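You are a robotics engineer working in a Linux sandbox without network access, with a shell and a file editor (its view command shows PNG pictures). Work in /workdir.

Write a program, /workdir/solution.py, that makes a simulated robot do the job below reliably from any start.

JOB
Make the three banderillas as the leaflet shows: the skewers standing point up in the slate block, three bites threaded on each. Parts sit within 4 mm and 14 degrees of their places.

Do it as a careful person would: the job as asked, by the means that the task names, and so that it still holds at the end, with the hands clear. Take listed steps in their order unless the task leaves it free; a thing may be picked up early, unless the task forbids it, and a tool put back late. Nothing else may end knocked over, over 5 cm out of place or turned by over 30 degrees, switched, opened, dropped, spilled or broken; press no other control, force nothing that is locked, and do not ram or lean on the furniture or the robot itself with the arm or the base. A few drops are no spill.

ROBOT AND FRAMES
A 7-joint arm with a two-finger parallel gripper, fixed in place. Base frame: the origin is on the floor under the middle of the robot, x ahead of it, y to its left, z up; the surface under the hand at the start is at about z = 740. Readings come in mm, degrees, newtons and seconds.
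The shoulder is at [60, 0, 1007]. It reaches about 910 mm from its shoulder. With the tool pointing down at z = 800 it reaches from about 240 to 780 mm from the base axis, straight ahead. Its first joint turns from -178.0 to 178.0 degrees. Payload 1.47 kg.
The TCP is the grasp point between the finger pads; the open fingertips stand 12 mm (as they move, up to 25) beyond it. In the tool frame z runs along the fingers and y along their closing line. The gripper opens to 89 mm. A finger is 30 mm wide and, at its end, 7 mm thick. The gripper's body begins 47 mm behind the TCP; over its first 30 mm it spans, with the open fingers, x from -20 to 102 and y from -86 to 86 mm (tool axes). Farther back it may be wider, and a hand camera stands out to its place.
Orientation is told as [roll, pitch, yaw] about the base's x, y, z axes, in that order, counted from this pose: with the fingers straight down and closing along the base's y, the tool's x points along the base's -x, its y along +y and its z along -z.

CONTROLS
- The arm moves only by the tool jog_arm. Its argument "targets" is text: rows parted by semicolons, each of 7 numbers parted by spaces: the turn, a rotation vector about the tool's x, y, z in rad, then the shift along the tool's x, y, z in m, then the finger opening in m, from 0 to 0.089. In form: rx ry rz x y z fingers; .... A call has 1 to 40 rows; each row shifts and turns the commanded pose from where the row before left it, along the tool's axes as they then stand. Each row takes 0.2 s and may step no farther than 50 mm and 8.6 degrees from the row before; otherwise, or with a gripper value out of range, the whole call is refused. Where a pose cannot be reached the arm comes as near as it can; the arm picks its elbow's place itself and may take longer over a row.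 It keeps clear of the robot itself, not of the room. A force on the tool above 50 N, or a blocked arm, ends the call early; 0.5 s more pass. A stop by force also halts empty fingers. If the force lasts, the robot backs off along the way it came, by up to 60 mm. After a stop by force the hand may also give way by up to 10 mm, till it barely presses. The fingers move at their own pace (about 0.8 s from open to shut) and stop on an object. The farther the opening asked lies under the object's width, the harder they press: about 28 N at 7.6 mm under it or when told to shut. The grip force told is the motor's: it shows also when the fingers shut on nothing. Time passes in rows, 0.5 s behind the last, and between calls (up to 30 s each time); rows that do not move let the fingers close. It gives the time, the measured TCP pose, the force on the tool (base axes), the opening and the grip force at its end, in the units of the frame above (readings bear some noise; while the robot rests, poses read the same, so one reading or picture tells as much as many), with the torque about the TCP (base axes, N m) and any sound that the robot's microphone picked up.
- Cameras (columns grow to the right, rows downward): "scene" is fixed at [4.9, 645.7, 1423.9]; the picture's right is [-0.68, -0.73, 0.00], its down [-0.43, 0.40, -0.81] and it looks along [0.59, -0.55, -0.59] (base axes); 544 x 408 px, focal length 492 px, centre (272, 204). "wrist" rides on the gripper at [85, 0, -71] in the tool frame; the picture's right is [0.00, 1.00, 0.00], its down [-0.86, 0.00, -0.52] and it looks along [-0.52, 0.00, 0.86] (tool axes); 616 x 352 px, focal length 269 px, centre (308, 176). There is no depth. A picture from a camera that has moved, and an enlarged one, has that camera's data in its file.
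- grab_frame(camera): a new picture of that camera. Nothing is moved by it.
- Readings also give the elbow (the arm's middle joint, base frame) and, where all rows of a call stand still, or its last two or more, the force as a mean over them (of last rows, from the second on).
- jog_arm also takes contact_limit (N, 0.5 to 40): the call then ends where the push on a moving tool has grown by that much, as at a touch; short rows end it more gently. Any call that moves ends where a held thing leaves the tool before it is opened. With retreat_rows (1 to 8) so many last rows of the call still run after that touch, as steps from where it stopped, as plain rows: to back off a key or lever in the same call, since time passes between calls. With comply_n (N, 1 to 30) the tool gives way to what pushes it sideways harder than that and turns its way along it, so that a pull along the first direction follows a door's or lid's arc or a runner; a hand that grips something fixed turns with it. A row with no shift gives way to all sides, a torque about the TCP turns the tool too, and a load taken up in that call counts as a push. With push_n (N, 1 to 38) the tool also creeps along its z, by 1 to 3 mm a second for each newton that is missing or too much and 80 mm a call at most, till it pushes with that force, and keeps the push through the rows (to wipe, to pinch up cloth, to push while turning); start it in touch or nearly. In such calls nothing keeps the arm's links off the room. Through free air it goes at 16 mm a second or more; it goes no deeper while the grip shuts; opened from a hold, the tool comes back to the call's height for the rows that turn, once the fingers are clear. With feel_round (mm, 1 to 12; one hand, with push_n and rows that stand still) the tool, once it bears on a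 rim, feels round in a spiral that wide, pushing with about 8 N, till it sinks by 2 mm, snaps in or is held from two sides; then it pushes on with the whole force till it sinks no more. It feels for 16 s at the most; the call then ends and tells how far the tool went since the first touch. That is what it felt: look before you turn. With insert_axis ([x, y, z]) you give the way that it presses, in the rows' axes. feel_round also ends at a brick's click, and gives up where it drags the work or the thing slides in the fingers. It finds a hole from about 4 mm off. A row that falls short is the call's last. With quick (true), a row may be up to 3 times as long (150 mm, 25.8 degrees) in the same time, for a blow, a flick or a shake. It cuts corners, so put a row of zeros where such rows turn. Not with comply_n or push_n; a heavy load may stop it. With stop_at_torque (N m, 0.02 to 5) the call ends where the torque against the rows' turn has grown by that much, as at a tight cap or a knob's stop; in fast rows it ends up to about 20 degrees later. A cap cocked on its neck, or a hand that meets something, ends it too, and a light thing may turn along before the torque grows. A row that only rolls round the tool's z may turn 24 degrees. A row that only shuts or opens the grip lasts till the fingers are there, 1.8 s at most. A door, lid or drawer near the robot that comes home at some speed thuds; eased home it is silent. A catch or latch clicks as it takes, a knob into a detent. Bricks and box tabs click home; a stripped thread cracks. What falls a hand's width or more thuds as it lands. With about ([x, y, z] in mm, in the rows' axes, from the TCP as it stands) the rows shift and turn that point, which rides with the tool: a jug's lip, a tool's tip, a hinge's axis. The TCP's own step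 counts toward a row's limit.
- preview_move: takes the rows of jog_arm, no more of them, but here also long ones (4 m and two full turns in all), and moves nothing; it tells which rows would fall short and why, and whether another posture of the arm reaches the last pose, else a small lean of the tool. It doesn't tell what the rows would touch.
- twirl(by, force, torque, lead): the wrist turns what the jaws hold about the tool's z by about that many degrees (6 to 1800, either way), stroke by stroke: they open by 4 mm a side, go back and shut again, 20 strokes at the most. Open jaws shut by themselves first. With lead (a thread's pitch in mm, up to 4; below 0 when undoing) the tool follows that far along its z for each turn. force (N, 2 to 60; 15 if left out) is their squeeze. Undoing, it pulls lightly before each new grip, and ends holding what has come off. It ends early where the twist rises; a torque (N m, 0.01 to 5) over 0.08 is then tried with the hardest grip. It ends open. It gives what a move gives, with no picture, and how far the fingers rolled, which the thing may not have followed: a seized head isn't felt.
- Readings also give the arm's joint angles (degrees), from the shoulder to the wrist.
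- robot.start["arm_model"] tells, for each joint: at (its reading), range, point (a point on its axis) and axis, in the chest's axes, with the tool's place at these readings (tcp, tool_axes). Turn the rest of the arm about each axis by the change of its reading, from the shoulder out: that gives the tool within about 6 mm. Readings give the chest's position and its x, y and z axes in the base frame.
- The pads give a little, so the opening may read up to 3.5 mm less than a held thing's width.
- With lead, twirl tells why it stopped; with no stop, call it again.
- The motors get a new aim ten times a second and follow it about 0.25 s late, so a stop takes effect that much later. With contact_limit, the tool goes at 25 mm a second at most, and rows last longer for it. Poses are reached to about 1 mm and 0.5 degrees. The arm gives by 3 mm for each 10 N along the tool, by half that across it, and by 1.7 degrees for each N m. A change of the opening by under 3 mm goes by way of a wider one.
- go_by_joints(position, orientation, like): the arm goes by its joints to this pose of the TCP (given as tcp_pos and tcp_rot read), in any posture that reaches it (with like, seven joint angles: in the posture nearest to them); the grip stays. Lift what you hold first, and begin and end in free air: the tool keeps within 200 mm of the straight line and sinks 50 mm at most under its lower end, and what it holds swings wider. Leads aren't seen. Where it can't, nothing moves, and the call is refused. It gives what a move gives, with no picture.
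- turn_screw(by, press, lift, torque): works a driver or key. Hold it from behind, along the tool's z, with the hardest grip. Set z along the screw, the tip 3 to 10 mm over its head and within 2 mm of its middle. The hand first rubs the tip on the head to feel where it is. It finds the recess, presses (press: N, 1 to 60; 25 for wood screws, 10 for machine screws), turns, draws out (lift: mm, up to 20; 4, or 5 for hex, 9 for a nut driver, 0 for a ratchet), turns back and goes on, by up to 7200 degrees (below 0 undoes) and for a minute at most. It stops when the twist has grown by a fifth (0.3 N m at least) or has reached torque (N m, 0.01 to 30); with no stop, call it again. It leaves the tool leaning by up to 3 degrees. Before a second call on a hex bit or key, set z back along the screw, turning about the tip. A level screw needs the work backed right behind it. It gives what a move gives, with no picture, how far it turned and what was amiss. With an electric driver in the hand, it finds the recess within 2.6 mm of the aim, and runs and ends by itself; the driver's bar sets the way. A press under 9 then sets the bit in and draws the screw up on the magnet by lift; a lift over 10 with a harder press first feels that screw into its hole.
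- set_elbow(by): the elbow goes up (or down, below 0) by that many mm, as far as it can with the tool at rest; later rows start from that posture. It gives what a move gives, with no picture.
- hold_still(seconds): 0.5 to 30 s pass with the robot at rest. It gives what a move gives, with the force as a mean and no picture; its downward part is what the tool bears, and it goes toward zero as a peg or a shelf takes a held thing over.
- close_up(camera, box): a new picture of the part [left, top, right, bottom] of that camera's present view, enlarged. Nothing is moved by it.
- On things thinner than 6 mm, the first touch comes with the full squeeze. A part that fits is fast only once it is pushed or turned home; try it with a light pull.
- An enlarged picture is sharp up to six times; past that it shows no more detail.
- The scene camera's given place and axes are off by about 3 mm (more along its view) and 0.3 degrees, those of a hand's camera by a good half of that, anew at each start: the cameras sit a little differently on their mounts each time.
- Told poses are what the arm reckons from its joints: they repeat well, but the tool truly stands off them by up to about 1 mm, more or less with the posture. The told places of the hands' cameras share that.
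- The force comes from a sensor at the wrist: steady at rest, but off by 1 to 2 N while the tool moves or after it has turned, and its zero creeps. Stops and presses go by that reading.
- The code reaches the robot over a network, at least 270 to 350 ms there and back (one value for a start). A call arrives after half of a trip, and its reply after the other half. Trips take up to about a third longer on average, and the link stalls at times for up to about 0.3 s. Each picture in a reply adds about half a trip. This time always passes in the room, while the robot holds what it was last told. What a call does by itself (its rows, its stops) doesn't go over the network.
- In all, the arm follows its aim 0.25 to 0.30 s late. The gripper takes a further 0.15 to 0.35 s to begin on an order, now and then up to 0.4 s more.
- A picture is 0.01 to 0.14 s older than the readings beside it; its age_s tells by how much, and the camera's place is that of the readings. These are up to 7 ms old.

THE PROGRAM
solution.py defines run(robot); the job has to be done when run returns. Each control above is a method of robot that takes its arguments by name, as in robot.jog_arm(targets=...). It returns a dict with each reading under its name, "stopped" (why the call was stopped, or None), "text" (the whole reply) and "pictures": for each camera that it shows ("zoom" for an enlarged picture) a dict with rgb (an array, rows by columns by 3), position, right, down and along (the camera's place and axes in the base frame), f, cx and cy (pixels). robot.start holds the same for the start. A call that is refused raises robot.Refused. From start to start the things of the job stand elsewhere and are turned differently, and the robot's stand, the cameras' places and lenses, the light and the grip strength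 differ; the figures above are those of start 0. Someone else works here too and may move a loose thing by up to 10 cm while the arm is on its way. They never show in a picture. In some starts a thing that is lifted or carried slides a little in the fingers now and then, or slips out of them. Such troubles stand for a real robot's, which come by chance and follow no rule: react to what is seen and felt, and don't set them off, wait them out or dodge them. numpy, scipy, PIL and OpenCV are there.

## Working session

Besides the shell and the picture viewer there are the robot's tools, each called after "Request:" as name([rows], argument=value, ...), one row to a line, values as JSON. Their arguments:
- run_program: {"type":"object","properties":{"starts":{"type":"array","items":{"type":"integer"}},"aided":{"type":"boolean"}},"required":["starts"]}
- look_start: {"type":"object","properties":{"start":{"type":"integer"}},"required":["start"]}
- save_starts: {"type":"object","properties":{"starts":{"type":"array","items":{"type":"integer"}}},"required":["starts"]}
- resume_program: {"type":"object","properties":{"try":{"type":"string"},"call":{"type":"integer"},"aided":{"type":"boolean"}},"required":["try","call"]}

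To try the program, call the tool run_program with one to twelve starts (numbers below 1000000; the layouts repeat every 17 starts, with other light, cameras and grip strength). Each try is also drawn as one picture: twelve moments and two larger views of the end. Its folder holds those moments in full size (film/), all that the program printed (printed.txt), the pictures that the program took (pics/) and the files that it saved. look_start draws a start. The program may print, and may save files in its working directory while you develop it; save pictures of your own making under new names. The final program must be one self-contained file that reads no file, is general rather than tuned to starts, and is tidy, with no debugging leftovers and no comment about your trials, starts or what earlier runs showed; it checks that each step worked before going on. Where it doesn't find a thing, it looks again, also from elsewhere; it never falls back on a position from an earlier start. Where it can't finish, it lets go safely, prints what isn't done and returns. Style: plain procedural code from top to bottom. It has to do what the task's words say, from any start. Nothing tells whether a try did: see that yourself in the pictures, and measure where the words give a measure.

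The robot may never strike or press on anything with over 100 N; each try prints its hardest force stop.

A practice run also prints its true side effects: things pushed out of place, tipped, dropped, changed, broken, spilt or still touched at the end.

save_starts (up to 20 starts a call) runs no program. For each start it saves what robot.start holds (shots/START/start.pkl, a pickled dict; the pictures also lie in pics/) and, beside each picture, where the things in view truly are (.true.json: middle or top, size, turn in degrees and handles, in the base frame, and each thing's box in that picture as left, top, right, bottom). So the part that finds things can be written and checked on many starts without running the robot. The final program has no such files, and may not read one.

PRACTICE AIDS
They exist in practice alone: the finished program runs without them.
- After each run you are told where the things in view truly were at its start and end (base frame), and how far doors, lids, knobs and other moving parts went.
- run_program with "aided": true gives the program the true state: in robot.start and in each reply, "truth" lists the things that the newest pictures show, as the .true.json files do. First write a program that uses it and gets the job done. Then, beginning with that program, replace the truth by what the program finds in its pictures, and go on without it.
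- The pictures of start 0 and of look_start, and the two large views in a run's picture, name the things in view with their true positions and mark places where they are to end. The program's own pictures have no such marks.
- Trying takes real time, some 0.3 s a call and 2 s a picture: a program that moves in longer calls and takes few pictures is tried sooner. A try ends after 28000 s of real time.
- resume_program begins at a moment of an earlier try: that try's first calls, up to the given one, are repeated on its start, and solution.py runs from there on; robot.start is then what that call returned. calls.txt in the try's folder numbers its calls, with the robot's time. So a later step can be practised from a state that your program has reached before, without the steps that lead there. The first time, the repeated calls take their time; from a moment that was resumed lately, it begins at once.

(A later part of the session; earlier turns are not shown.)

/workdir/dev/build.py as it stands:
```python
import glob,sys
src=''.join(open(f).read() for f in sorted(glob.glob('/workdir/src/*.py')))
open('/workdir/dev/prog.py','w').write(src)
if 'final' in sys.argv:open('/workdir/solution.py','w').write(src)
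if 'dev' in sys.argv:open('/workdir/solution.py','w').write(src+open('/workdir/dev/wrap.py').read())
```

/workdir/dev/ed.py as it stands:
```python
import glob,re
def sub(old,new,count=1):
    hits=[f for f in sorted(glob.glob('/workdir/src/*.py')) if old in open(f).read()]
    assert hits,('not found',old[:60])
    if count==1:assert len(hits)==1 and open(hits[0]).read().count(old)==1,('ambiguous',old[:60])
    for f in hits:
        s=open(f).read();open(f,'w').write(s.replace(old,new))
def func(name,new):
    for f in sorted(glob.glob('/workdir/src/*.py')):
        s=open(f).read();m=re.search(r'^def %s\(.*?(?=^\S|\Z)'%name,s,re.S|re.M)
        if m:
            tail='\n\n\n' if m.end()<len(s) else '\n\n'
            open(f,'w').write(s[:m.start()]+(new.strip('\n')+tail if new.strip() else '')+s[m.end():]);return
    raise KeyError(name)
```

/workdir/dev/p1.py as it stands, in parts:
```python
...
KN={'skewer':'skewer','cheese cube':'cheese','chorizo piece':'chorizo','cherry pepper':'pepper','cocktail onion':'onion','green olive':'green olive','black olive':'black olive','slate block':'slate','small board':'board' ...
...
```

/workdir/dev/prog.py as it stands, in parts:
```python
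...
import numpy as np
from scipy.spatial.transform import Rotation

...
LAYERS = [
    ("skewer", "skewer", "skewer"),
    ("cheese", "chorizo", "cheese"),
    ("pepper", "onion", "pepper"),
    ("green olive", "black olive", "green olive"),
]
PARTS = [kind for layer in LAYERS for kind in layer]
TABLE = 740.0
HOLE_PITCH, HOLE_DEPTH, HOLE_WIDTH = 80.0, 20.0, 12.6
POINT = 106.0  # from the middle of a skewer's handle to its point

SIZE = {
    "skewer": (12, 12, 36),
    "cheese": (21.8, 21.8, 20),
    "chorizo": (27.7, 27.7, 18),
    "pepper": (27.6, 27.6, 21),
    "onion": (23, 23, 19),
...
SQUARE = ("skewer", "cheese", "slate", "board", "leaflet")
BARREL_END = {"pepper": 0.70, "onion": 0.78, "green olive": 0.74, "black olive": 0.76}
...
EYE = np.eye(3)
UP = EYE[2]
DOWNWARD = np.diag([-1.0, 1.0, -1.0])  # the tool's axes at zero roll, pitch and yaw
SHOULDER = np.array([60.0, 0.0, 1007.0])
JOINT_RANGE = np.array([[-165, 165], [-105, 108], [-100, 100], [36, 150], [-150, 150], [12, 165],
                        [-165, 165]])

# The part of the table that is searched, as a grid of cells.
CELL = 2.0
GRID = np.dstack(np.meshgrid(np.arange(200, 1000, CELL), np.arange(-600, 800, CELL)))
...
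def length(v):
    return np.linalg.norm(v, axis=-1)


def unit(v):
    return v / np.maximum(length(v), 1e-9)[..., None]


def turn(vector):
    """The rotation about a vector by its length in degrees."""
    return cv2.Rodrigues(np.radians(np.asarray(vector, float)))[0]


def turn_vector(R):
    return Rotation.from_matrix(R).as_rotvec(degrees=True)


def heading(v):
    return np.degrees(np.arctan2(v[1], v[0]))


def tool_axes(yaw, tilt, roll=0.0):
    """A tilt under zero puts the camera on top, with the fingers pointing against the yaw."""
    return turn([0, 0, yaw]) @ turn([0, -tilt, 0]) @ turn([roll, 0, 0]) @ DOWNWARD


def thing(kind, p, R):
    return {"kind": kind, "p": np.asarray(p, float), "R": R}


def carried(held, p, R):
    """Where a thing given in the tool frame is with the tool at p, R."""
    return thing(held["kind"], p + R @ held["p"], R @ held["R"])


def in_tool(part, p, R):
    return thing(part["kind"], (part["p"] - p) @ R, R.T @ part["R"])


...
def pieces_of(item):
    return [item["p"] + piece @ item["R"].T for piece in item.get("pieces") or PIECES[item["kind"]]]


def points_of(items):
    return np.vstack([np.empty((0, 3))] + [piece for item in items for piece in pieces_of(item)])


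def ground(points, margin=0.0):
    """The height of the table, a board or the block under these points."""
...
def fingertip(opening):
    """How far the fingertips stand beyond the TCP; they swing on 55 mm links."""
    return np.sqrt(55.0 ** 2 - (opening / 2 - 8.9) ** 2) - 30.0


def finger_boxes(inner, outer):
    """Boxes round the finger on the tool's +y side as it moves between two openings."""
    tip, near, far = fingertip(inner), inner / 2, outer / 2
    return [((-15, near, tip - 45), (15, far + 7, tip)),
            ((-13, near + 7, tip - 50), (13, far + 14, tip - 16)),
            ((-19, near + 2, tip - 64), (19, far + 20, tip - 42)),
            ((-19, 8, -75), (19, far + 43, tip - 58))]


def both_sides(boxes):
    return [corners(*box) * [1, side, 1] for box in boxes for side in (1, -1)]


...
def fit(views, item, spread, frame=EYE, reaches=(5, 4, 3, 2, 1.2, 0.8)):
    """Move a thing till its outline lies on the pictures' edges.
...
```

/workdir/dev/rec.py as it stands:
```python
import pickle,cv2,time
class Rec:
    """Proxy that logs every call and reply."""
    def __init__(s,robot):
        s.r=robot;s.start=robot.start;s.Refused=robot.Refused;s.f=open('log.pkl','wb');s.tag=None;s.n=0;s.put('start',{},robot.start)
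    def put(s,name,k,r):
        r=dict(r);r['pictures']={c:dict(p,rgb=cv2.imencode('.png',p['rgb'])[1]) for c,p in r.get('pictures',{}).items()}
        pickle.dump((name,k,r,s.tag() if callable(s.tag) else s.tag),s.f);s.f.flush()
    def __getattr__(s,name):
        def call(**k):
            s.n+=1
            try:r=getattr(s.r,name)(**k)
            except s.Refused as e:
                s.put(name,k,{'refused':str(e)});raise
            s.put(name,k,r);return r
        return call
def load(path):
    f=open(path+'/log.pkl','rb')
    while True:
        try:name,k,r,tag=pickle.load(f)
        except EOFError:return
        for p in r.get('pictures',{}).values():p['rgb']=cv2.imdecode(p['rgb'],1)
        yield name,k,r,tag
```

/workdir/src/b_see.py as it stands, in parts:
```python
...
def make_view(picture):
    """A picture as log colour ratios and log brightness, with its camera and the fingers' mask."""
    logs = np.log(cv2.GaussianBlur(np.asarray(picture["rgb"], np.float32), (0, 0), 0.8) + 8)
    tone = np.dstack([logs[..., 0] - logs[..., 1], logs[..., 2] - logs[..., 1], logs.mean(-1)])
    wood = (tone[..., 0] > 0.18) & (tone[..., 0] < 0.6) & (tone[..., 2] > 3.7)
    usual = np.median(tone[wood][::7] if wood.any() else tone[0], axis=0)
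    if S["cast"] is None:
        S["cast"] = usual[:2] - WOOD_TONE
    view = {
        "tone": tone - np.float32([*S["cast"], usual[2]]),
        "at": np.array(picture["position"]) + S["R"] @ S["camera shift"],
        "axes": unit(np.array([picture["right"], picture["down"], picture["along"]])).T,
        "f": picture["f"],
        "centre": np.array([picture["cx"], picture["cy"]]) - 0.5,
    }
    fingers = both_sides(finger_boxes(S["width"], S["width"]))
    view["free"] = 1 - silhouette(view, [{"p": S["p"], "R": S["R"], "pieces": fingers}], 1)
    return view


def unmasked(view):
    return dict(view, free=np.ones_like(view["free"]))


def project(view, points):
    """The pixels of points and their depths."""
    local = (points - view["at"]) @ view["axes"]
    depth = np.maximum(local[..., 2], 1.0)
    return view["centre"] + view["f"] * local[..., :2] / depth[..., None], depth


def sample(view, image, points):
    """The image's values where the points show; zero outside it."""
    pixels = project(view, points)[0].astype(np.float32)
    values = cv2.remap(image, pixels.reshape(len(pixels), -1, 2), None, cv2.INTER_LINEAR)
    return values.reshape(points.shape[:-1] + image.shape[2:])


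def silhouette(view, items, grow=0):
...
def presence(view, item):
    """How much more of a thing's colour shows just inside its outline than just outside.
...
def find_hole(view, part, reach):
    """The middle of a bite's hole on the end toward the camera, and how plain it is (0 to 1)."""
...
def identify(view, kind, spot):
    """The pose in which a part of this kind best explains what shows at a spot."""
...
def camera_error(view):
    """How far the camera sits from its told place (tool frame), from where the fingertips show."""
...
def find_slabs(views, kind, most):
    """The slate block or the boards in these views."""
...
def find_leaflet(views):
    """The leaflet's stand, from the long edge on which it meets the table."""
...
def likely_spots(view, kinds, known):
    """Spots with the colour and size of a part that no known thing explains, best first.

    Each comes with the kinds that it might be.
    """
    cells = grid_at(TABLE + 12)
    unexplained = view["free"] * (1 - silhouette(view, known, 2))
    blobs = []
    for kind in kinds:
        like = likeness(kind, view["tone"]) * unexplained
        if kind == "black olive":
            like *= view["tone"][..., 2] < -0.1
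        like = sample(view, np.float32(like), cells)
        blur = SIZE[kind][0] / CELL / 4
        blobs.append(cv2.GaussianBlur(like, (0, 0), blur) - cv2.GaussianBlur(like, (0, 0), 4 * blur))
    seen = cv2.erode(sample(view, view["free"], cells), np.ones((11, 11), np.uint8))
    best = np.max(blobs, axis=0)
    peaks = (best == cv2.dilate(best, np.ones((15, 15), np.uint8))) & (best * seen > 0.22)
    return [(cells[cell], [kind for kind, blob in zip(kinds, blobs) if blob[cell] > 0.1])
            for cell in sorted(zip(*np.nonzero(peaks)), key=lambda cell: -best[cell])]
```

View /workdir/pics/a.png

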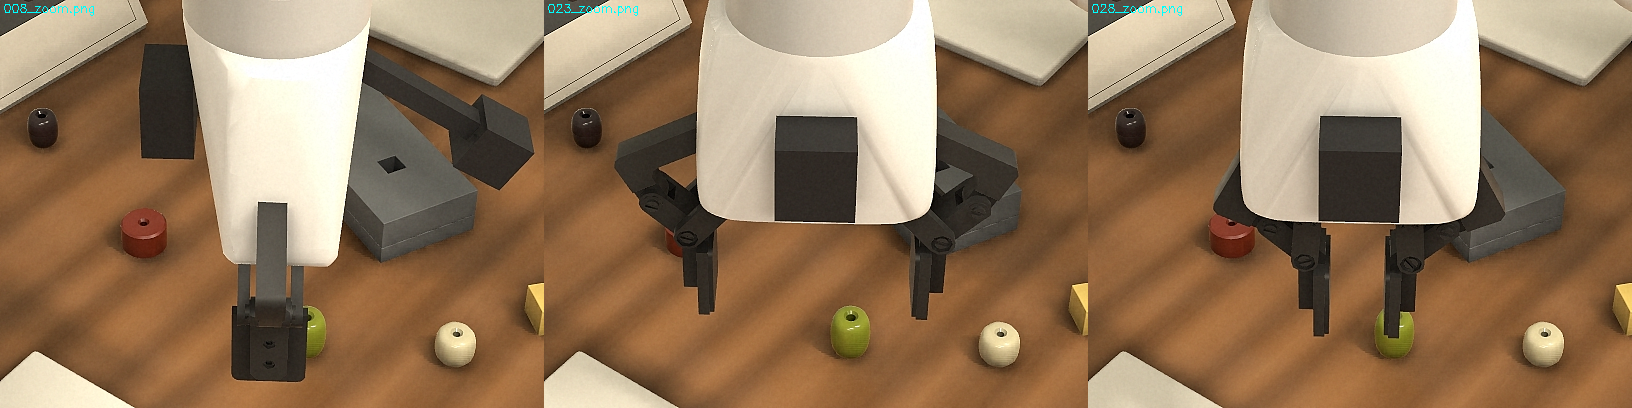

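```bash
cd /workdir; cat > /tmp/e.py <<'E'
import sys;sys.path.insert(0,'/workdir/dev')
from ed import *
func('finger_boxes','''
def finger_boxes(inner, outer):
    """Boxes round the finger on the tool's +y side as it moves between two openings."""
    tip, near, far = fingertip(inner), inner / 2, outer / 2
    return [((-15, near, tip - 45), (15, far + 7, tip)),
            ((-9, near + 7, tip - 50), (9, far + 14, tip - 9)),
            ((-17, near + 2, tip - 64), (17, far + 20, tip - 42)),
            ((-16, 8, -75), (16, far + 43, tip - 56))]
''')
sub('''
# The part of the table''','''
# Boxes round the hand on the tool's +y side: palm, body, side box, camera, its stalk, wrist.
HAND_BOXES = [((-27, 0, -85), (27, 54, -45)), ((-40, 0, -160), (40, 54, -85)),
              ((-56, 0, -135), (-25, 20, -82)), ((66, 0, -100), (108, 17, -54)),
              ((25, 0, -135), (80, 10, -72)), ((-46, 0, -290), (46, 46, -150))]

# The part of the table''')
sub('from scipy.spatial.transform','from scipy.spatial import cKDTree\nfrom scipy.spatial.transform')
E
python /tmp/e.py
cat > src/c_arm.py <<'E'

# ---------------------------------------------------------------- the arm

def spin(angle):
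    """Rotations about z by angles in radians."""
    c, s, zero = np.cos(angle), np.sin(angle), np.zeros_like(angle)
    rows = np.stack([c, -s, zero, s, c, zero, zero, zero, zero + 1], -1)
    return rows.reshape(np.shape(angle) + (3, 3))


def arm_pose(joints):
    """The TCP, the tool's axes, the elbow and the wrist at these joint angles."""
    q, twist = np.radians(joints), turn([90, 0, 0])
    upper = spin(q[0]) @ twist.T @ spin(q[1]) @ twist @ spin(q[2])
    fore = upper @ twist @ spin(np.pi - q[3])
    hand = fore @ twist @ spin(q[4]) @ twist @ spin(q[5])
    R = hand @ twist.T @ spin(q[6])
    elbow = SHOULDER + upper @ [52.5, 0, 293]
    wrist = elbow + fore @ [77.5, -342.5, 0]
    return wrist + 76 * hand[:, 0] + 247 * R[:, 2], R, elbow, wrist


def strain(joints):
    """How awkward postures are: elbow swung out, arm stretched or folded, wrist near its limits."""
    q = np.moveaxis(abs(joints), -1, 0)
    excess = [(60 - q[3]) / 20, (q[3] - 130) / 20, (35 - q[5]) / 25, (q[5] - 135) / 30,
              (q[6] - 125) / 40]
    return q[2] / 60 + q[4] / 200 + np.sum(np.maximum(excess, 0) ** 2, axis=0)


def solve_arm(p, R):
    """The least strained joint angles for a pose of the tool, or None."""
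    twist = turn([90, 0, 0])
    q7 = np.radians(np.arange(*JOINT_RANGE[6]))
    hand = R @ spin(-q7) @ twist
    to_shoulder = np.einsum("nji,nj->ni", hand, SHOULDER - p + 247 * R[:, 2] + 76 * hand[:, :, 0])
    upper, fore = np.hypot(52.5, 293), np.hypot(77.5, 342.5)
    cosine = (upper ** 2 + fore ** 2 - length(to_shoulder) ** 2) / (2 * upper * fore)
    bend = np.arccos(np.clip(cosine, -1, 1)) - np.arctan2(52.5, 293) - np.arctan2(77.5, 342.5)
    in_forearm = [-77.5, 342.5, 0] - spin(-bend) @ [52.5, 293, 0]
    sine = to_shoulder[:, 2] / in_forearm[:, 0]
    real = (abs(cosine) < 1) & (abs(sine) < 1)
    q7, hand, to_shoulder, bend, in_forearm = (
        values[real] for values in (q7, hand, to_shoulder, bend, in_forearm))
    postures = []
    for q5 in (np.arcsin(sine[real]), np.pi - np.arcsin(sine[real])):
        q6 = (np.arctan2(-in_forearm[:, 1], in_forearm[:, 0] * np.cos(q5))
              - np.arctan2(to_shoulder[:, 1], to_shoulder[:, 0]))
        arm = hand @ spin(-q6) @ twist.T @ spin(-q5) @ twist.T @ spin(-bend) @ twist.T
        side = np.where(arm[:, 2, 0] < 0, 1, -1)
        postures.append(np.column_stack([
            np.arctan2(side * arm[:, 1, 2], side * arm[:, 0, 2]),
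            side * np.arccos(np.clip(arm[:, 2, 2], -1, 1)),
            np.arctan2(side * arm[:, 2, 1], -side * arm[:, 2, 0]), np.pi - bend, q5, q6, q7]))
    postures = (np.degrees(np.vstack(postures)) + 180) % 360 - 180
    postures = postures[((postures > JOINT_RANGE[:, 0]) & (postures < JOINT_RANGE[:, 1])).all(1)]
    return postures[np.argmin(strain(postures))] if len(postures) else None


def note(reply):
    S.update(p=np.array(reply["tcp_pos"], float), joints=np.array(reply["joint angles"], float),
             R=Rotation.from_euler("xyz", reply["tcp_rot"], degrees=True).as_matrix() @ DOWNWARD,
             width=reply["width"])


def jog(poses, step=40.0, **options):
    """Move straight from pose to pose, by at most step a row. False if the robot stopped early."""
    rows, (p, R) = [], S["aim"]
    for next_p, next_R in poses + poses[-1:]:
        swing = turn_vector(R.T @ next_R)
        count = int(max(length(next_p - p) / step, length(swing) / 8)) + 1
        for k in range(count):
            shift = (next_p - p) @ R @ turn(swing * k / count) / count
            rows.append([*np.radians(swing) / count, *shift / 1000, S["opening"] / 1000])
        p, R = next_p, next_R
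    for first in range(0, len(rows), 40):
        text = ";".join(" ".join("%.6f" % value for value in row) for row in rows[first:first + 40])
        reply = S["robot"].jog_arm(targets=text, **options)
        note(reply)
        if reply["stopped"]:
            S["aim"] = S["p"], S["R"]
            return False
    arrived = is_at(p, R, 6)
    S["aim"] = (p, R) if arrived else (S["p"], S["R"])
    return arrived


def is_at(p, R, within):
    return length(S["p"] - p) < within and length(turn_vector(S["R"].T @ R)) < 1.5 * within


def settle(p, R, within):
    """Go to a nearby pose and work off what the readings show to be left."""
    for _ in range(4):
        if not jog([(p, R)], step=12):
            return False
        if is_at(p, R, within):
            return True
        S["aim"] = S["p"], S["R"]
    return is_at(p, R, 3 * within)


def rise(by):
    p, R = S["aim"]
    return jog([(p + UP * by, R)], step=15)


def set_fingers(opening):
    S["opening"] = opening
    jog([S["aim"]])


def take_posture(joints):
    """Let the robot find its own way to these joint angles; for free air only."""
    p, R = arm_pose(joints)[:2]
    angles = Rotation.from_matrix(R @ DOWNWARD).as_euler("xyz", degrees=True)
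    try:
        note(S["robot"].go_by_joints(position=p.tolist(), orientation=angles.tolist(),
                                     like=joints.tolist()))
    except S["robot"].Refused:
        return False
    S["aim"] = S["p"], S["R"]
    return True


# ---------------------------------------------------------------- keeping clear of things

def seat_of(layer, hole):
    """A part of the given layer as it is to sit at one of the block's holes."""
    heights = [SIZE[kinds[hole]][2] for kinds in LAYERS[:layer + 1]]
    above = SIZE["slate"][2] / 2 - HOLE_DEPTH + sum(heights) - heights[-1] / 2
    slate = S["slate"]
    return thing(LAYERS[layer][hole], slate["p"] + slate["R"] @ [(hole - 1) * HOLE_PITCH, 0, above],
                 slate["R"])


def seated_parts():
    return [seat_of(layer, hole) for hole in range(3) for layer in range(S["built"][hole])]


def obstacles(without=None, extra=()):
    """Points on everything that stands on the table."""
    loose = [part for part in S["loose"] if part is not without]
    clouds = [points_of([S["slate"]] + S["boards"] + seated_parts() + loose + list(extra))]
    clouds += [stand["p"] + 1.05 * (points_of([stand]) - stand["p"]) for stand in S["leaflet"]]
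    return cKDTree(np.vstack(clouds))


def hand_clearance(p, R, inner, outer, around):
    """How far the hand is from the obstacles, with the fingers anywhere between two openings."""
    boxes = np.array(finger_boxes(inner, outer) + HAND_BOXES, float)
    outermost = p + np.vstack(both_sides(boxes)) @ R.T
    above = outermost[:, 2] - ground(outermost)
    if above[:16].min() < 0.5 or above[32:].min() < 6:
        return 0.0
    local = (around.data[around.query_ball_point(p - 110 * R[:, 2], 225)] - p) @ R
    local[:, 1] = abs(local[:, 1])
    gaps = np.maximum(np.maximum(boxes[:, None, 0] - local, local - boxes[:, None, 1]), 0)
    return float(np.sqrt(np.einsum("bpi,bpi->bp", gaps, gaps).min(initial=900)))


def arm_clearance(joints, around):
    p, R, elbow, wrist = arm_pose(joints)
    spine = np.vstack([np.linspace(elbow, wrist, 9), np.linspace(wrist, p - 247 * R[:, 2], 3)])
    return min(around.query(spine)[0].min(), spine[:, 2].min() - TABLE) - 75


def reach(p, R, around):
    """Joint angles for a pose that keep the arm off the obstacles, or None."""
    joints = solve_arm(p, R)
    return joints if joints is not None and arm_clearance(joints, around) > 0 else None


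def room_at(joints, around):
    """The clearance of the hand, what it holds and the arm in a posture."""
    p, R = arm_pose(joints)[:2]
    gaps = [hand_clearance(p, R, *sorted([S["width"], S["opening"]]), around),
            arm_clearance(joints, around) + 20, p[2] - TABLE - 30]
    if S["held"]:
        points = points_of([carried(S["held"], p, R)])[::5]
        gaps += [around.query(points)[0].min(), points[:, 2].min() - TABLE]
    return min(gaps)


def postures_between(first, last):
    """Postures along the straight way between two, close enough to check each for room."""
    poses = [arm_pose(joints) for joints in np.linspace(first, last, 7)]
    stride = max(max(length(b[0] - a[0]) / 19, length(turn_vector(a[1].T @ b[1])) / 3.8)
                 for a, b in zip(poses, poses[1:]))
    return np.linspace(first, last, 2 * int(3 * stride) + 3)[1:]


def postures_above(joints):
    """A posture and others that hold the tool ever higher and nearer to the robot."""
    p, R = arm_pose(joints)[:2]
    inward = (SHOULDER - p) * [1, 1, 0]
    postures = [joints]
    for lift, share in ((60, 0.0), (120, 0.05), (170, 0.2), (220, 0.7)):
        higher = p + UP * min(lift, max(TABLE + 340 - p[2], 0))
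        raised = solve_arm(higher + unit(inward) * share * max(length(inward) - 420, 0), R)
        if raised is not None:
            postures.append(raised)
    return postures


def travel(goal):
    """Bring the tool to the pose of a posture, by the lowest way that has room."""
    around = obstacles()
    margin = max(min(room_at(S["joints"], around), room_at(goal, around), 20) * 0.75, 0)
    ups, downs = postures_above(S["joints"]), postures_above(goal)
    for i, j in sorted(itertools.product(range(len(ups)), range(len(downs))), key=sum):
        stops = ups[:i + 1] + downs[j::-1]
        way = np.vstack([postures_between(a, b) for a, b in zip(stops, stops[1:])])
        if all(room_at(joints, around) >= margin for joints in way):
            return jog([arm_pose(joints)[:2] for joints in way[1::2]])
    return False

E
cat > src/d_plan.py <<'E'

# ---------------------------------------------------------------- planning

def is_upright(part):
    return abs(part["R"][2, 2]) > 0.7


def grip_width(held):
    return SIZE[held["kind"]][2 if abs(held["R"][1, 2]) > 0.7 else 0]


def tool_for(held, goal):
    """The pose of the tool that brings a held part to a goal."""
    R = goal["R"] @ held["R"].T
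    return goal["p"] - R @ held["p"], R


def entry_height(layer, hole):
    """How far over its seat a part is when it meets the hole or the skewer's point."""
    if layer == 0:
        return HOLE_DEPTH
    seat = seat_of(layer, hole)
    return seat_of(0, hole)["p"][2] + POINT - seat["p"][2] + SIZE[seat["kind"]][2] / 2


def seat_pose(held, layer, hole, yaw):
    seat = seat_of(layer, hole)
    return tool_for(held, dict(seat, R=turn([0, 0, yaw]) @ seat["R"]))


def plan_seat(held, layer, hole, around):
    """The best way to bring a held part to its seat, or None.

    "short" is how far over the seat the hand has to let go; the part slides the rest.
    """
    kind, axis, width = held["kind"], held["R"][:, 2], grip_width(held)
    if not (axis[0] > 0.2 and axis[2] < -0.1 and abs(axis[1]) < 0.35):
        return None
    most = {"skewer": 13, "cheese": 5}.get(kind, 21)
    options = []
    for yaw in range(0, 360, 90 if kind in SQUARE else 15):
        p, R = seat_pose(held, layer, hole, yaw)
        low = reach(p, R, around)
        high = None if low is None else reach(p + UP * (entry_height(layer, hole) + 20), R, around)
        if high is None:
            continue
        for short in range(0, most, 2):
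            room = hand_clearance(p + UP * short, R, width, width + 10, around)
            if room > 1.5:
                crosswise = abs(R[:, 1] @ S["slate"]["R"][:, 0])
                cost = max(strain(low), strain(high)) + short / 20 + 1 - crosswise
                options.append({"cost": cost, "yaw": yaw, "short": short, "above": high})
                break
    return min(options, key=lambda option: option["cost"], default=None)


def hole_order(layer):
    """The order in which to serve the holes; skewers must not stand in the way of the next."""
    if layer > 0:
        return 0, 2, 1
    skewer = thing("skewer", [0, 0, 0], turn([0, 90, 0]))
    R = tool_axes(180, 25)
    held = in_tool(skewer, grip_position(skewer, R, 22, 0, True), R)

    def cost(order):
        standing = [seat_of(0, hole) for hole in order]
        plans = [plan_seat(held, 0, hole, obstacles(extra=standing[:k])) for k, hole in enumerate(order)]
        return sum(plan["cost"] if plan else 100 for plan in plans)

    return min(itertools.permutations(range(3)), key=cost)


def grip_point(part, direct):
    """A skewer on its way to the block is held by the handle's top, to leave the foot free."""
    along = 0 if part["kind"] != "skewer" else 20 if direct else 4
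    return part["p"] + part["R"][:, 2] * along


def grip_position(part, R, opening, lift, direct):
    """The TCP with which the pads cover a part best without touching what it rests on."""
    up_x, up_y, up_z = abs(R[2])
    depth = SIZE[part["kind"]][2 if is_upright(part) else 0] / 2 - 1 - lift - (opening / 2 + 7) * up_y
    even = min(depth / (up_x + up_z), 9)
    from_side = even + (15 - even) * max(1 - up_x / 0.4, 0)
    from_tip = min((depth - from_side * up_x) / up_z, 11)
    on_pad = [(from_side - 15) * np.sign(R[2, 0]), 0, fingertip(20) - from_tip]
    return grip_point(part, direct) - R @ on_pad


def grip_choices(part):
    """Cost, yaw, skew, tilt, roll and lift of each way to grip a part, and whether it is direct.

    A direct grip can take the part to its seat; the others can only move it to a better spot.
    With a skew the closing fingers turn the part by that much.
    """
    kind, upright = part["kind"], is_upright(part)
    facing = heading(part["R"][:, 0 if upright else 2])
    if kind == "skewer":
        sides, skews = (0, 180), (0, -15, 15, -30, 30, -45, 45)
    elif upright and kind not in SQUARE:
        sides, skews = range(0, 360, 15), (0,)
    else:
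        sides, skews = (0, 90, 180, 270), (0, -12, 12, -24, 24)
    tilts = (25, 20, 15, 10, 0, -20, -30, -40, -50, -60)
    for side, skew, tilt, roll, lift in itertools.product(sides, skews, tilts, (0, -8, 8, -16, 16),
                                                          (0,) if kind == "skewer" else (0, 5, 11)):
        cost = abs(skew) / 18 + abs(roll) / 7 + lift / 4
        if upright:
            direct, ideal = tilt <= -20, -30
        else:
            direct, ideal = tilt >= 10 and side in ((180,) if kind == "skewer" else (0, 180)), 25
        if direct:
            yield cost + abs(tilt - ideal) / 25, facing + side, skew, tilt, roll, lift, True
        yield cost + 4 + abs(tilt) / 50, facing + side, skew, tilt, roll, lift, False


def plan_pick(part, around, layer=None, hole=None, moving=True):
    """The best grip on a part: a direct one if a seat is given, or one for moving it. None if none."""
    best = {"cost": 14.0}
    for cost, yaw, skew, tilt, roll, lift, direct in sorted(grip_choices(part)):
        if cost >= best["cost"]:
            break
        if not (layer is not None if direct else moving):
            continue
        R, pivot = tool_axes(yaw + skew, tilt, roll), grip_point(part, direct)
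        cost += 1.5 * sum(length(spot - part["p"]) < 25 and length(turn_vector(R.T @ axes)) < 12
                          for spot, axes in S["misses"])
        turned = carried(in_tool(part, pivot, EYE), pivot, turn([0, 0, skew]))
        width = grip_width(in_tool(turned, pivot, R))
        span = width + (30 if part["kind"] == "skewer" else 20) * np.tan(np.radians(abs(skew)))
        p = grip_position(part, R, span + 14, lift, direct)
        low = reach(p, R, around)
        high = None if low is None else reach(p + UP * HOVER, R, around)
        if high is None or cost + max(strain(low), strain(high)) >= best["cost"]:
            continue
        if skew and around.query(points_of([turned]))[0].min() < 1:
            continue
        room, opening = max((min(hand_clearance(p, R, width, span + 2 * gap, around), gap), span + 2 * gap)
                            for gap in (2.5, 4, 7))
        if room < 1.5:
            continue
        cost += max(strain(low), strain(high)) + 4 / room
        held = in_tool(turned, p, R)
        if part["kind"] != "skewer" and held["R"][0, 2] < 0:
            held["R"] = held["R"] @ turn([180, 0, 0])
        if direct and cost < best["cost"]:
            seat = plan_seat(held, layer, hole, around)
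            cost += seat["cost"] / 2 if seat else 100
        if cost < best["cost"]:
            best = {"cost": cost, "p": p, "R": R, "above": high, "opening": opening, "held": held,
                    "direct": direct}
    return best if "p" in best else None


def plan_parking(held, layer, hole):
    """A pose in which to put a held part down on free table, from where it can be taken on."""
    up = S["up in tool"] @ held["R"]
    if held["kind"] in SQUARE or abs(up[2]) > 0.7:
        up = up * (abs(up) == abs(up).max())
    else:
        up = up * [1, 1, 0]
    up = held["R"] @ unit(up)
    tilt, roll = np.degrees([-np.arcsin(up[0]), np.arctan2(up[1], -up[2])])
    around, options = obstacles(), []
    for radius, bearing, swing in itertools.product(range(400, 641, 40), range(-35, 61, 6),
                                                    (0, -45, 45, -90, 90)):
        R = tool_axes(bearing + 180 + swing, tilt, roll)
        p = SHOULDER + turn([0, 0, bearing])[:, 0] * radius
        points = points_of([carried(held, p, R)])
        drop = UP * (points[:, 2].min() - TABLE - 0.5)
        room = around.query(points[::5] - drop)[0].min()
        if room > 25 and ground(points).max() == TABLE:
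            options.append((abs(swing) / 90 + 150 / min(room, 90), p - drop, R))
    width = grip_width(held)
    for _, p, R in sorted(options, key=lambda option: option[0]):
        high = reach(p + UP * HOVER, R, around)
        shorts = [short for short in (0, 2, 4, 8, 14)
                  if high is not None and hand_clearance(p + UP * short, R, width, width + 14, around) > 8]
        if not shorts or strain(high) > 1.5 or reach(p, R, around) is None:
            continue
        onward = layer is None or plan_pick(carried(held, p, R), around, layer, hole, moving=False)
        if onward is True or onward and onward["cost"] < 3.5:
            return {"p": p + UP * shorts[0], "R": R, "above": high}
    return None

E
cat > src/e_task.py <<'E'

# ---------------------------------------------------------------- looking

def take_frame():
    return make_view(S["robot"].grab_frame(camera="wrist")["pictures"]["wrist"])


def take_zoom(frame, points, margin):
    """An enlarged picture of the part of a frame that holds these points and a margin round them."""
    pixels, depth = project(frame, np.atleast_2d(points))
    whole = np.array(frame["free"].shape[::-1], float)
    needed = np.ptp(pixels, axis=0) + 2 * margin * frame["f"] / depth.mean()
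    half = whole / 2 * np.clip((needed / whole).max(), 1 / 6, 1)
    middle = np.clip((pixels.min(0) + pixels.max(0)) / 2, half, whole - half)
    reply = S["robot"].close_up(camera="wrist", box=np.r_[middle - half, middle + half].tolist())
    return make_view(reply["pictures"]["zoom"])


def update_slate(frame):
    """Measure the block anew; if it is not where it was, seek it in the frame. False if not seen."""
    old = dict(S["slate"], p=np.r_[S["slate"]["p"][:2], TABLE + SIZE["slate"][2] / 2])
    hiding = seated_parts() + ([carried(S["held"], S["p"], S["R"])] if S["held"] else [])
    view = dict(frame, free=frame["free"] * (1 - silhouette(frame, hiding, 3)))
    slate = fit([view], old, (5, 5, 0.4, 0, 0, 2))
    if slate["match"] < 0.45:
        for slate in find_slabs([view], "slate", 1):
            if slate["R"][:, 0] @ old["R"][:, 0] < 0:
                slate["R"] = slate["R"] @ turn([0, 0, 180])
    if slate["match"] >= 0.45:
        S["slate"] = slate
    return slate["match"] >= 0.45


def update_loose(frame):
    """Forget the loose parts that are gone from their places and take up the new ones in a frame."""
    def still_there(part):
        shown = presence(frame, part)
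        return shown is None or shown > 0.3

    S["loose"] = [part for part in S["loose"] if still_there(part)]
    known = S["leaflet"] + seated_parts()
    for spot, kinds in likely_spots(frame, sorted(set(PARTS)), known + S["loose"])[:20]:
        if sample(frame, silhouette(frame, S["loose"], 1), spot[None])[0] > 0.5:
            continue
        zoom = take_zoom(frame, spot, 110 if kinds[0] == "skewer" else 35)
        part = max((identify(zoom, kind, spot) for kind in kinds), key=lambda part: part["merit"])
        if part["merit"] > 0.55:
            S["loose"] = [other for other in S["loose"] if length(other["p"] - part["p"]) > 11] + [part]


def survey_posture(bearing, radius, height, tilt):
    p = SHOULDER * [1, 1, 0] + turn([0, 0, bearing]) @ [radius, 0, TABLE + height]
    return solve_arm(p, tool_axes(bearing + 180, tilt))


def survey():
    """Look the table over from high up. False if the block is not found."""
    for radius, height, tilt in ((400, 320, -45), (320, 340, -35)):
        postures = [survey_posture(bearing, radius, height, tilt) for bearing in (15, 45, -15)]
        frames = []
        for joints in postures:
            if not take_posture(joints):
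                jog([arm_pose(joints)[:2]])
            if not S["camera shift"].any():
                set_fingers(50)
                zoom = take_zoom(take_frame(), S["p"] + 15 * S["R"][:, 2], 26)
                error = camera_error(zoom)
                if error is not None:
                    S["camera shift"] = error
            frames.append(take_frame())
        S["leaflet"] = []
        S["leaflet"] = find_leaflet(frames)
        S["boards"] = find_slabs(frames, "board", 3)
        for S["slate"] in find_slabs(frames, "slate", 1):
            for joints in postures[2], postures[0], postures[1]:
                travel(joints)
                update_loose(take_frame())
            return True
    return False


def loose_of(kind):
    return [part for part in S["loose"] if part["kind"] == kind]


def search(kind):
    """Look from one place after another till a loose part of this kind is known."""
    rounds = ((400, 320, -45), (290, 280, -25), (520, 300, -50))
    for (radius, height, tilt), bearing in itertools.product(rounds, (0, -30, 30, 60)):
        joints = survey_posture(bearing, radius, height, tilt)
        if loose_of(kind):
            break
        if joints is not None and room_at(joints, obstacles()) > 20 and travel(joints):
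            update_loose(take_frame())
    return bool(loose_of(kind))


def look_at(point):
    """Bring the camera over a point of the table and update what is known there. Gives the frame."""
    bearing, radius = heading(point - SHOULDER), length((point - SHOULDER)[:2])
    around = obstacles()
    for back in range(70, 400, 40):
        joints = survey_posture(bearing, max(radius - back, 290), 200, -22 - back / 9)
        if joints is not None and joints[3] > 55 and room_at(joints, around) > 20:
            travel(joints)
            if abs(S["joints"] - joints)[3:].max() > 20:
                take_posture(joints)
            break
    frame = take_frame()
    update_loose(frame)
    return frame


def look_closely(frame, part):
    """Measure a loose part anew in an enlarged picture. False if it is not there."""
    zoom = take_zoom(frame, points_of([part]), 15)
    seen = identify(zoom, part["kind"], part["p"])
    if seen["merit"] > 0.55:
        part.update(seen)
    return seen["merit"] > 0.55


def forget(part):
    S["loose"] = [other for other in S["loose"] if other is not part]


def measure_held(frame):
    """Find how the held part sits in the fingers now. False if it is not seen well."""
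    part = carried(S["held"], S["p"], S["R"])
    views = [unmasked(take_zoom(frame, pieces_of(part)[0], 10))]
    if part["kind"] == "skewer":
        views.append(unmasked(frame))
    fits = []
    for x, z, pitch in itertools.product((0, -5, 5), (0, -5, 5), (0, -15, 15)):
        guess = thing(part["kind"], part["p"] + S["R"] @ [x, 0, z], turn(S["R"][:, 1] * pitch) @ part["R"])
        turning = (0.7, 12, 0.7) if part["kind"] in SQUARE else (3, 6, 3)
        fits.append(fit(views, guess, (4, 1, 4, *turning), S["R"]))
        if fits[0]["match"] > 0.7:
            break
    seen = max(fits, key=lambda part: part["match"])
    if seen["match"] < 0.3:
        return False
    if part["kind"] != "skewer":
        hole, plain = find_hole(views[0], seen, 6)
        if plain < 0.3:
            return False
        if part["kind"] in BARREL_END:
            axis = unit(hole - seen["p"])
            seen["R"] = turn(np.degrees(np.cross(seen["R"][:, 2], axis))) @ seen["R"]
    S["held"] = in_tool(seen, S["p"], S["R"])
    return True


def seen_seated(layer, hole):
    """The part at a seat as it shows from here, or None if there is none."""
    seat, frame = seat_of(layer, hole), take_frame()
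    views = [take_zoom(frame, pieces_of(seat)[0], 10), frame]
    yaws = (0, 30, -30) if seat["kind"] == "cheese" else (0,)
    fits = [fit(views, thing(seat["kind"], seat["p"] + UP * lift, turn([0, 0, yaw]) @ seat["R"]),
                (0.5, 0.5, 8, 0, 0, 20 * (seat["kind"] == "cheese")))
            for yaw in yaws for lift in (0, 8)]
    seen = max(fits, key=lambda part: part["match"])
    return seen if seen["match"] > 0.35 else None


# ---------------------------------------------------------------- handling

def still_held():
    """Whether the fingers still have the part. If not, it is to be sought under the hand."""
    if S["held"] and abs(S["width"] - grip_width(S["held"])) > 5.5:
        S["lost at"] = carried(S["held"], S["p"], S["R"])["p"]
        S["held"] = None
    return S["held"] is not None


def pick(part, plan):
    """Take a loose part with a planned grip, after a last look from just over it."""
    S["opening"] = plan["opening"]
    S["misses"].append((part["p"], plan["R"]))
    if not travel(plan["above"]):
        return False
    frame = take_frame()
    seen = fit([take_zoom(frame, points_of([part]), 10)], part, (5, 5, 0, 0, 0, 4))
    if seen["match"] < 0.4 or length(seen["p"] - part["p"]) > 5:
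        S["misses"].pop()
        return False
    p, R = plan["p"] + seen["p"] - part["p"], plan["R"]
    if not settle(p + UP * (HOVER - 8), R, 0.8):
        return False
    jog([(p, R)], step=4, contact_limit=5)
    if S["p"][2] > p[2] + 2.5:
        rise(p[2] + HOVER - S["p"][2])
        return False
    width = grip_width(plan["held"])
    set_fingers(width - 9)
    if abs(S["width"] - width) > 3.5:
        set_fingers(plan["opening"])
        rise(HOVER)
        return False
    forget(part)
    S.update({"held": plan["held"], "up in tool": R[2]})
    rise(HOVER)
    return still_held()


def let_go(clear_by):
    set_fingers(S["width"] + 10)
    S["held"] = None
    rise(clear_by)


def park(layer=None, hole=None):
    """Put the held part down on a free spot of the table."""
    measure_held(take_frame())
    plan = plan_parking(S["held"], layer, hole) or plan_parking(S["held"], None, None)
    if plan and travel(plan["above"]) and still_held():
        jog([(plan["p"], plan["R"])], step=4, contact_limit=4)
    elif still_held():
        jog([(S["p"] - UP * (S["p"][2] - TABLE), S["R"])], step=4, contact_limit=4)
    if still_held():
        S["loose"].append(carried(S["held"], S["p"], S["R"]))
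        let_go(HOVER)


def lower_onto_seat(layer, hole):
    """Carry the held part over its seat, line it up and lower it. True if it went down."""
    entry = entry_height(layer, hole)
    for _ in range(6):
        plan = still_held() and plan_seat(S["held"], layer, hole, obstacles())
        if not plan:
            return False
        planned = seat_pose(S["held"], layer, hole, plan["yaw"])
        if not travel(plan["above"]) or not still_held():
            continue
        frame = take_frame()
        if not measure_held(frame) or not update_slate(frame):
            return False
        p, R = seat_pose(S["held"], layer, hole, plan["yaw"])
        if length(p - planned[0]) > 2 or length(turn_vector(R.T @ planned[1])) > 3:
            continue
        if not settle(p + UP * (entry + 4), R, 0.4):
            continue
        if jog([(p + UP * max(entry - 9, plan["short"]), R)], step=2, contact_limit=4):
            jog([(p + UP * plan["short"], R)], step=5, contact_limit=6)
        if still_held() and S["p"][2] < p[2] + min(plan["short"] + 4, entry - 5):
            return True
        rise(p[2] + entry + 20 - S["p"][2])
    return False


def release_at_seat(layer, hole):
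    """Let go and see that the part sits home and square; if not, take hold of it once more."""
    seat, width = seat_of(layer, hole), grip_width(S["held"])
    S["held"] = None
    for attempt in range(3):
        if attempt:
            set_fingers(width - 4)
        set_fingers(width + 10)
        seen = seen_seated(layer, hole)
        askew = seen and abs((heading(seen["R"][:, 0] @ seat["R"]) + 45) % 90 - 45) > 8
        if seen and not askew and seen["p"][2] < seat["p"][2] + 4:
            break
    rise(entry_height(layer, hole) + 20)
    return seen is not None


def add_part(layer, hole):
    """One try at bringing a part to its seat, or at making that possible. True once it sits there."""
    kind = LAYERS[layer][hole]
    if S["lost at"] is not None:
        look_at(S["lost at"])
        S["lost at"] = None
    if not search(kind):
        return False
    spot = min(loose_of(kind), key=lambda part: length(part["p"] - SHOULDER))["p"]
    frame = look_at(spot)
    part = min(loose_of(kind), key=lambda part: length(part["p"] - spot), default=None)
    if part is None or length(part["p"] - spot) > 40:
        return False
    if not look_closely(frame, part):
        forget(part)
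        return False
    plan = plan_pick(part, obstacles(without=part), layer, hole)
    if plan is None:
        make_room(part)
    elif pick(part, plan):
        if plan["direct"] and lower_onto_seat(layer, hole):
            return release_at_seat(layer, hole)
        if still_held():
            park(layer, hole)
    return False


def make_room(part):
    """Move away the nearest loose neighbour of a part that the hand cannot get at."""
    for other in sorted(S["loose"], key=lambda other: length(points_of([other]) - part["p"]).min()):
        plan = other is not part and plan_pick(other, obstacles(without=other))
        if plan:
            if pick(other, plan):
                park()
            return


def build():
    """Work through the leaflet's steps till they are done or one cannot be."""
    for layer in range(len(LAYERS)):
        for hole in hole_order(layer):
            if not any(add_part(layer, hole) for _ in range(10)):
                return
            S["built"][hole] += 1


def run(robot):
    S.clear()
    S.update({"robot": robot, "cast": None, "camera shift": np.zeros(3), "slate": None, "boards": [],
              "leaflet": [], "loose": [], "built": [0, 0, 0], "held": None, "lost at": None,
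              "misses": []})
    note(robot.start)
    S.update(aim=(S["p"], S["R"]), opening=min(S["width"], 89))
    if not survey():
        print("Not done: the slate block was not found.")
        return
    build()
    look_at(S["slate"]["p"])
    for hole, count in enumerate(S["built"]):
        if count < len(LAYERS):
            missing = ", ".join(kinds[hole] for kinds in LAYERS[count:])
            print("Not done: banderilla %d lacks: %s." % (hole + 1, missing))
E
cat > /tmp/e.py <<'E'
import sys;sys.path.insert(0,'/workdir/dev')
from ed import *
sub('''handle to its point
''','''handle to its point
HOVER = 40.0  # how far over a grip the hand comes and goes
''')
sub('''    return [(cells[cell], [kind for kind, blob in zip(kinds, blobs) if blob[cell] > 0.1])
            for cell in sorted(zip(*np.nonzero(peaks)), key=lambda cell: -best[cell])]
''','''    spots = []
    for cell in sorted(zip(*np.nonzero(peaks)), key=lambda cell: -best[cell]):
        ranked = sorted(((blob[cell], kind) for kind, blob in zip(kinds, blobs)), reverse=True)
        spots.append((cells[cell], [kind for strength, kind in ranked if strength > 0.1]))
    return spots
''')
E
python /tmp/e.py; python dev/build.py
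cat > dev/wrap.py <<'E'


# ---- development wrapper
import sys;sys.path.insert(0,'/workdir/dev')
import trace_
run=trace_.wrap(globals())
E
cat > dev/trace_.py <<'E'
import numpy as np,time,traceback,os
from rec import Rec
def wrap(g,record=True):
    S=g['S'];out=open('trace.txt' if record else '/tmp/trace.txt','w');T={'t':0,'r':None};stack=[]
    r1=lambda v:np.round(v,1).tolist()
    def fmt(x):
        if isinstance(x,dict):
            if 'tone' in x:return 'view'
            if 'kind' in x:
                a=x['R'][:,2];return '%s%s ax%s yaw%d'%(x['kind'],r1(x['p']),np.round(a,2).tolist(),g['heading'](x['R'][:,0] if abs(a[2])>.7 else a))+''.join(' %s%.2f'%(k[:2],x[k]) for k in('match','merit') if k in x)
            return '{'+' '.join('%s=%s'%(k,fmt(v)) for k,v in x.items() if k not in('held',))+'}'
        if isinstance(x,np.ndarray):
            if x.shape==(3,3):return '(y%d t%d r%d)'%(g['heading'](-x[:,0]),round(-np.degrees(np.arcsin(x[2,0]))),round(np.degrees(np.arctan2(x[2,1],-x[2,2]))))
            return str(x.round().astype(int).tolist() if len(x)==7 else r1(x))
        if isinstance(x,float):return '%.2f'%x
        if isinstance(x,(list,tuple)):return '['+', '.join(map(fmt,x))+']'
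        return 'tree' if 'KDTree' in str(type(x)) else str(x)
    def log(s):out.write('%d %.0fs %s%s\n'%(T['r'].n,T['t'],' '*len(stack),s));out.flush()
    g['_log']=log;g['_fmt']=fmt
    def hook(name,extra=None,when=None,args=False):
        if name not in g:return
        f=g[name]
        def w(*a,**k):
            stack.append(name);t0=time.process_time()
            try:r=f(*a,**k)
            finally:stack.pop()
            dt=time.process_time()-t0
            if when is None or when(a,r):log('%s%s -> %s %s%s'%(name,fmt(list(a)) if args else '',fmt(r),extra(a,r) if extra else '',' cpu%.0f'%dt if dt>4 and name.startswith('plan') else ''))
            return r
        g[name]=w
    inside=lambda *n:(lambda a,r:stack and stack[-1] in n)
    for n in('camera_error','find_leaflet','find_slabs','hole_order','plan_parking','park','make_room','lower_onto_seat','release_at_seat','seen_seated','square_up','final_check'):hook(n)
    hook('add_part',args=True);hook('search',when=lambda a,r:not r)
    hook('pick',lambda a,r:'w%.1f'%S['width'])
    hook('plan_pick',when=lambda a,r:'plan_parking' not in stack);hook('plan_seat',when=inside('lower_onto_seat'))
    hook('look_closely',lambda a,r:fmt(a[1]));hook('update_slate',lambda a,r:fmt(S['slate']))
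    hook('update_loose',lambda a,r:' '.join(p['kind'][:3]+'(%d,%d%s)'%(p['p'][0],p['p'][1],'' if abs(p['R'][2,2])>.7 else 'L') for p in S['loose']))
    hook('identify',when=lambda a,r:stack[-1]=='look_closely' and r['merit']<.6)
    best={}
    def fw(a,r):
        if stack and stack[-1] in('measure_held','held_as_seen'):best['m']=max(best.get('m',0),r['match']);best['n']=best.get('n',0)+1
        return stack and stack[-1]=='pick'
    hook('fit',when=fw)
    hook('find_hole',when=lambda a,r:best.update(h=r[1]) if stack[-1] in('measure_held','held_as_seen') else None)
    hook('measure_held',lambda a,r:fmt(S['held'])+' w%.1f '%S['width']+fmt({k:best.pop(k) for k in list(best)}))
    hook('travel',lambda a,r:'q%s plan%s'%(fmt(S['joints']),fmt(a[0])),when=lambda a,r:not r or abs(S['joints']-a[0])[3:].max()>15)
    hook('take_posture',lambda a,r:fmt(S['joints']),when=lambda a,r:stack[-1]!='survey' or not r)
    hook('settle',lambda a,r:'err%s'%r1(S['p']-a[0]),when=lambda a,r:not r or np.linalg.norm(S['p']-a[0])>a[2])
    n0=g['note']
    def note(r):
        T['t']=r['time_s'];T['last']=r;n0(r)
        if r.get('stopped'):log('STOP %s F%s %s'%(r['tcp_pos'],r['ft_force'],r['stopped'][:110]))
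    g['note']=note
    j0=g['jog']
    def jog(poses,*a,**k):
        r=j0(poses,*a,**k)
        if 'contact_limit' in k:log('lower %s err%s F%s'%(r,r1(S['p']-poses[-1][0]),T['last']['ft_force']))
        return r
    g['jog']=jog
    run0=g['run']
    def run(robot):
        T['r']=Rec(robot) if record else robot
        T['r'].tag=lambda:'/'.join(stack)
        try:run0(T['r'])
        except Exception:log(traceback.format_exc());print(traceback.format_exc()[-600:])
        log('END built %s cpu %.0f'%(S['built'],time.process_time()))
    return run
E
cat > dev/plan1.py <<'E'
# offline planning on the 17 layouts
import sys,json,time;sys.path.insert(0,'dev')
from p1 import *
import glob
def layout(s):
    T={}
    for c in('scene','wrist'):
        for t in json.load(open(f'shots/{s}/pics/000_{c}.true.json'))['things']:T[t['name'],tuple(t['centre'])]=t
    for d in glob.glob('runs/014_*'):
        if int(d.split('start')[1])%17==s:
            for n,k,r,tag in load(d):
                if tag=='survey':
                    for t in r.get('truth',[]):
                        if t['size'][0]>40:T[t['name'],tuple(t['centre'])]=t
    S.update(boards=[],leaflet=[],loose=[],built=[0,0,0],misses=[],held=None,width=40,opening=40)
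    for t in T.values():
        k=KN.get(t['name'],'leaflet');R=turn([0,0,t['yaw']]);p=np.array(t['centre'])
        if k=='slate':S['slate']=thing(k,p,R)
        elif k=='board':S['boards'].append(thing(k,p,R))
        elif k=='leaflet':S['leaflet']=[thing(k,p,turn([0,0,t['yaw']+90]))]
        elif k=='skewer':S['loose'].append(thing(k,p+44*R[:,0],turn([0,0,t['yaw']+180])@turn([0,90,0])))
        else:
            ly=45<t['tilt']<135;p[2]=(750 if t['foot_top_z'][0]>745 else 740)+SIZE[k][0 if ly else 2]/2;S['loose'].append(thing(k,p,R@turn([0,90*ly,0])))
ang=lambda x:'t%d r%d'%(round(-np.degrees(np.arcsin(x[2,0]))),round(np.degrees(np.arctan2(x[2,1],-x[2,2]))))
if __name__=='__main__':
  for s in map(int,sys.argv[1:]):
    layout(s);o=[];t0=time.time()
    for layer in range(4):
        for hole in hole_order(layer):
            L=loose_of(LAYERS[layer][hole])
            if L:
                part=min(L,key=lambda p:length(p['p']-SHOULDER));pl=plan_pick(part,obstacles(without=part),layer,hole);forget(part)
                nm=part['kind'][:3]+'%d'%length((part['p']-SHOULDER)[:2])
                if pl is None:o.append(nm+' NONE')
                else:
                    sk=(heading(-pl['R'][:,0])-heading(part['R'][:,2 if not is_upright(part) else 0])+45)%90-45
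                    if pl['cost']>2.6:o.append('%s %.1f %s s%d o%d q4=%d%s'%(nm,pl['cost'],ang(pl['R']),sk,pl['opening'],pl['above'][3],'' if pl['direct'] else ' PARK' if plan_parking(pl['held'],layer,hole) is not None else ' NOPARK') if S.update({'up in tool':pl['R'][2]}) is None else 0)
            S['built'][hole]+=1
    print(s,'%.0fs'%(time.time()-t0),' | '.join(o),flush=True)
E
export OMP_NUM_THREADS=1; (timeout 550 python dev/plan1.py 0 1 2 3 4 5 6 7 8 > /tmp/a.txt 2>&1 &  timeout 550 python dev/plan1.py 9 10 11 12 13 14 15 16 > /tmp/b.txt 2>&1; wait); tail -12 /tmp/a.txt /tmp/b.txt 2>/dev/null || cat /tmp/a.txt /tmp/b.txt
```

```text
0 6s 
1 5s ske752 3.3 t25 r-8 s0 o26 q4=42
2 6s 
3 8s ske685 6.3 t0 r0 s0 o17 q4=61 PARK | ske719 3.0 t25 r-8 s0 o26 q4=51 | che651 3.6 t25 r0 s0 o26 q4=104
4 4s ske825 5.6 t25 r-8 s-15 o34 q4=37
5 5s ske699 2.7 t20 r-8 s0 o26 q4=55
6 4s ske802 2.6 t25 r-8 s0 o26 q4=48
7 5s ske723 2.6 t25 r0 s-15 o34 q4=48 | che658 3.0 t25 r0 s24 o44 q4=81
8 10s ske731 4.9 t10 r-16 s0 o26 q4=46 | bla480 3.2 t25 r0 s0 o24 q4=127
9 8s ske720 4.7 t25 r-8 s-30 o43 q4=61 | che583 2.7 t-30 r8 s0 o35 q4=72
10 4s 
11 5s 
12 10s ske782 5.1 t25 r-8 s-30 o43 q4=47 | gre675 4.6 t25 r-16 s0 o36 q4=76
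13 4s ske624 5.0 t20 r-16 s0 o17 q4=96
14 5s ske694 2.7 t25 r0 s-15 o34 q4=48 | ske847 11.0 t-50 r8 s44 o56 q4=56 PARK
15 5s ske752 2.7 t25 r0 s15 o34 q4=51
16 8s ske806 3.9 t25 r-8 s-15 o34 q4=48
```

```bash
cd /workdir; python dev/build.py dev
```

```text
(no output)
```

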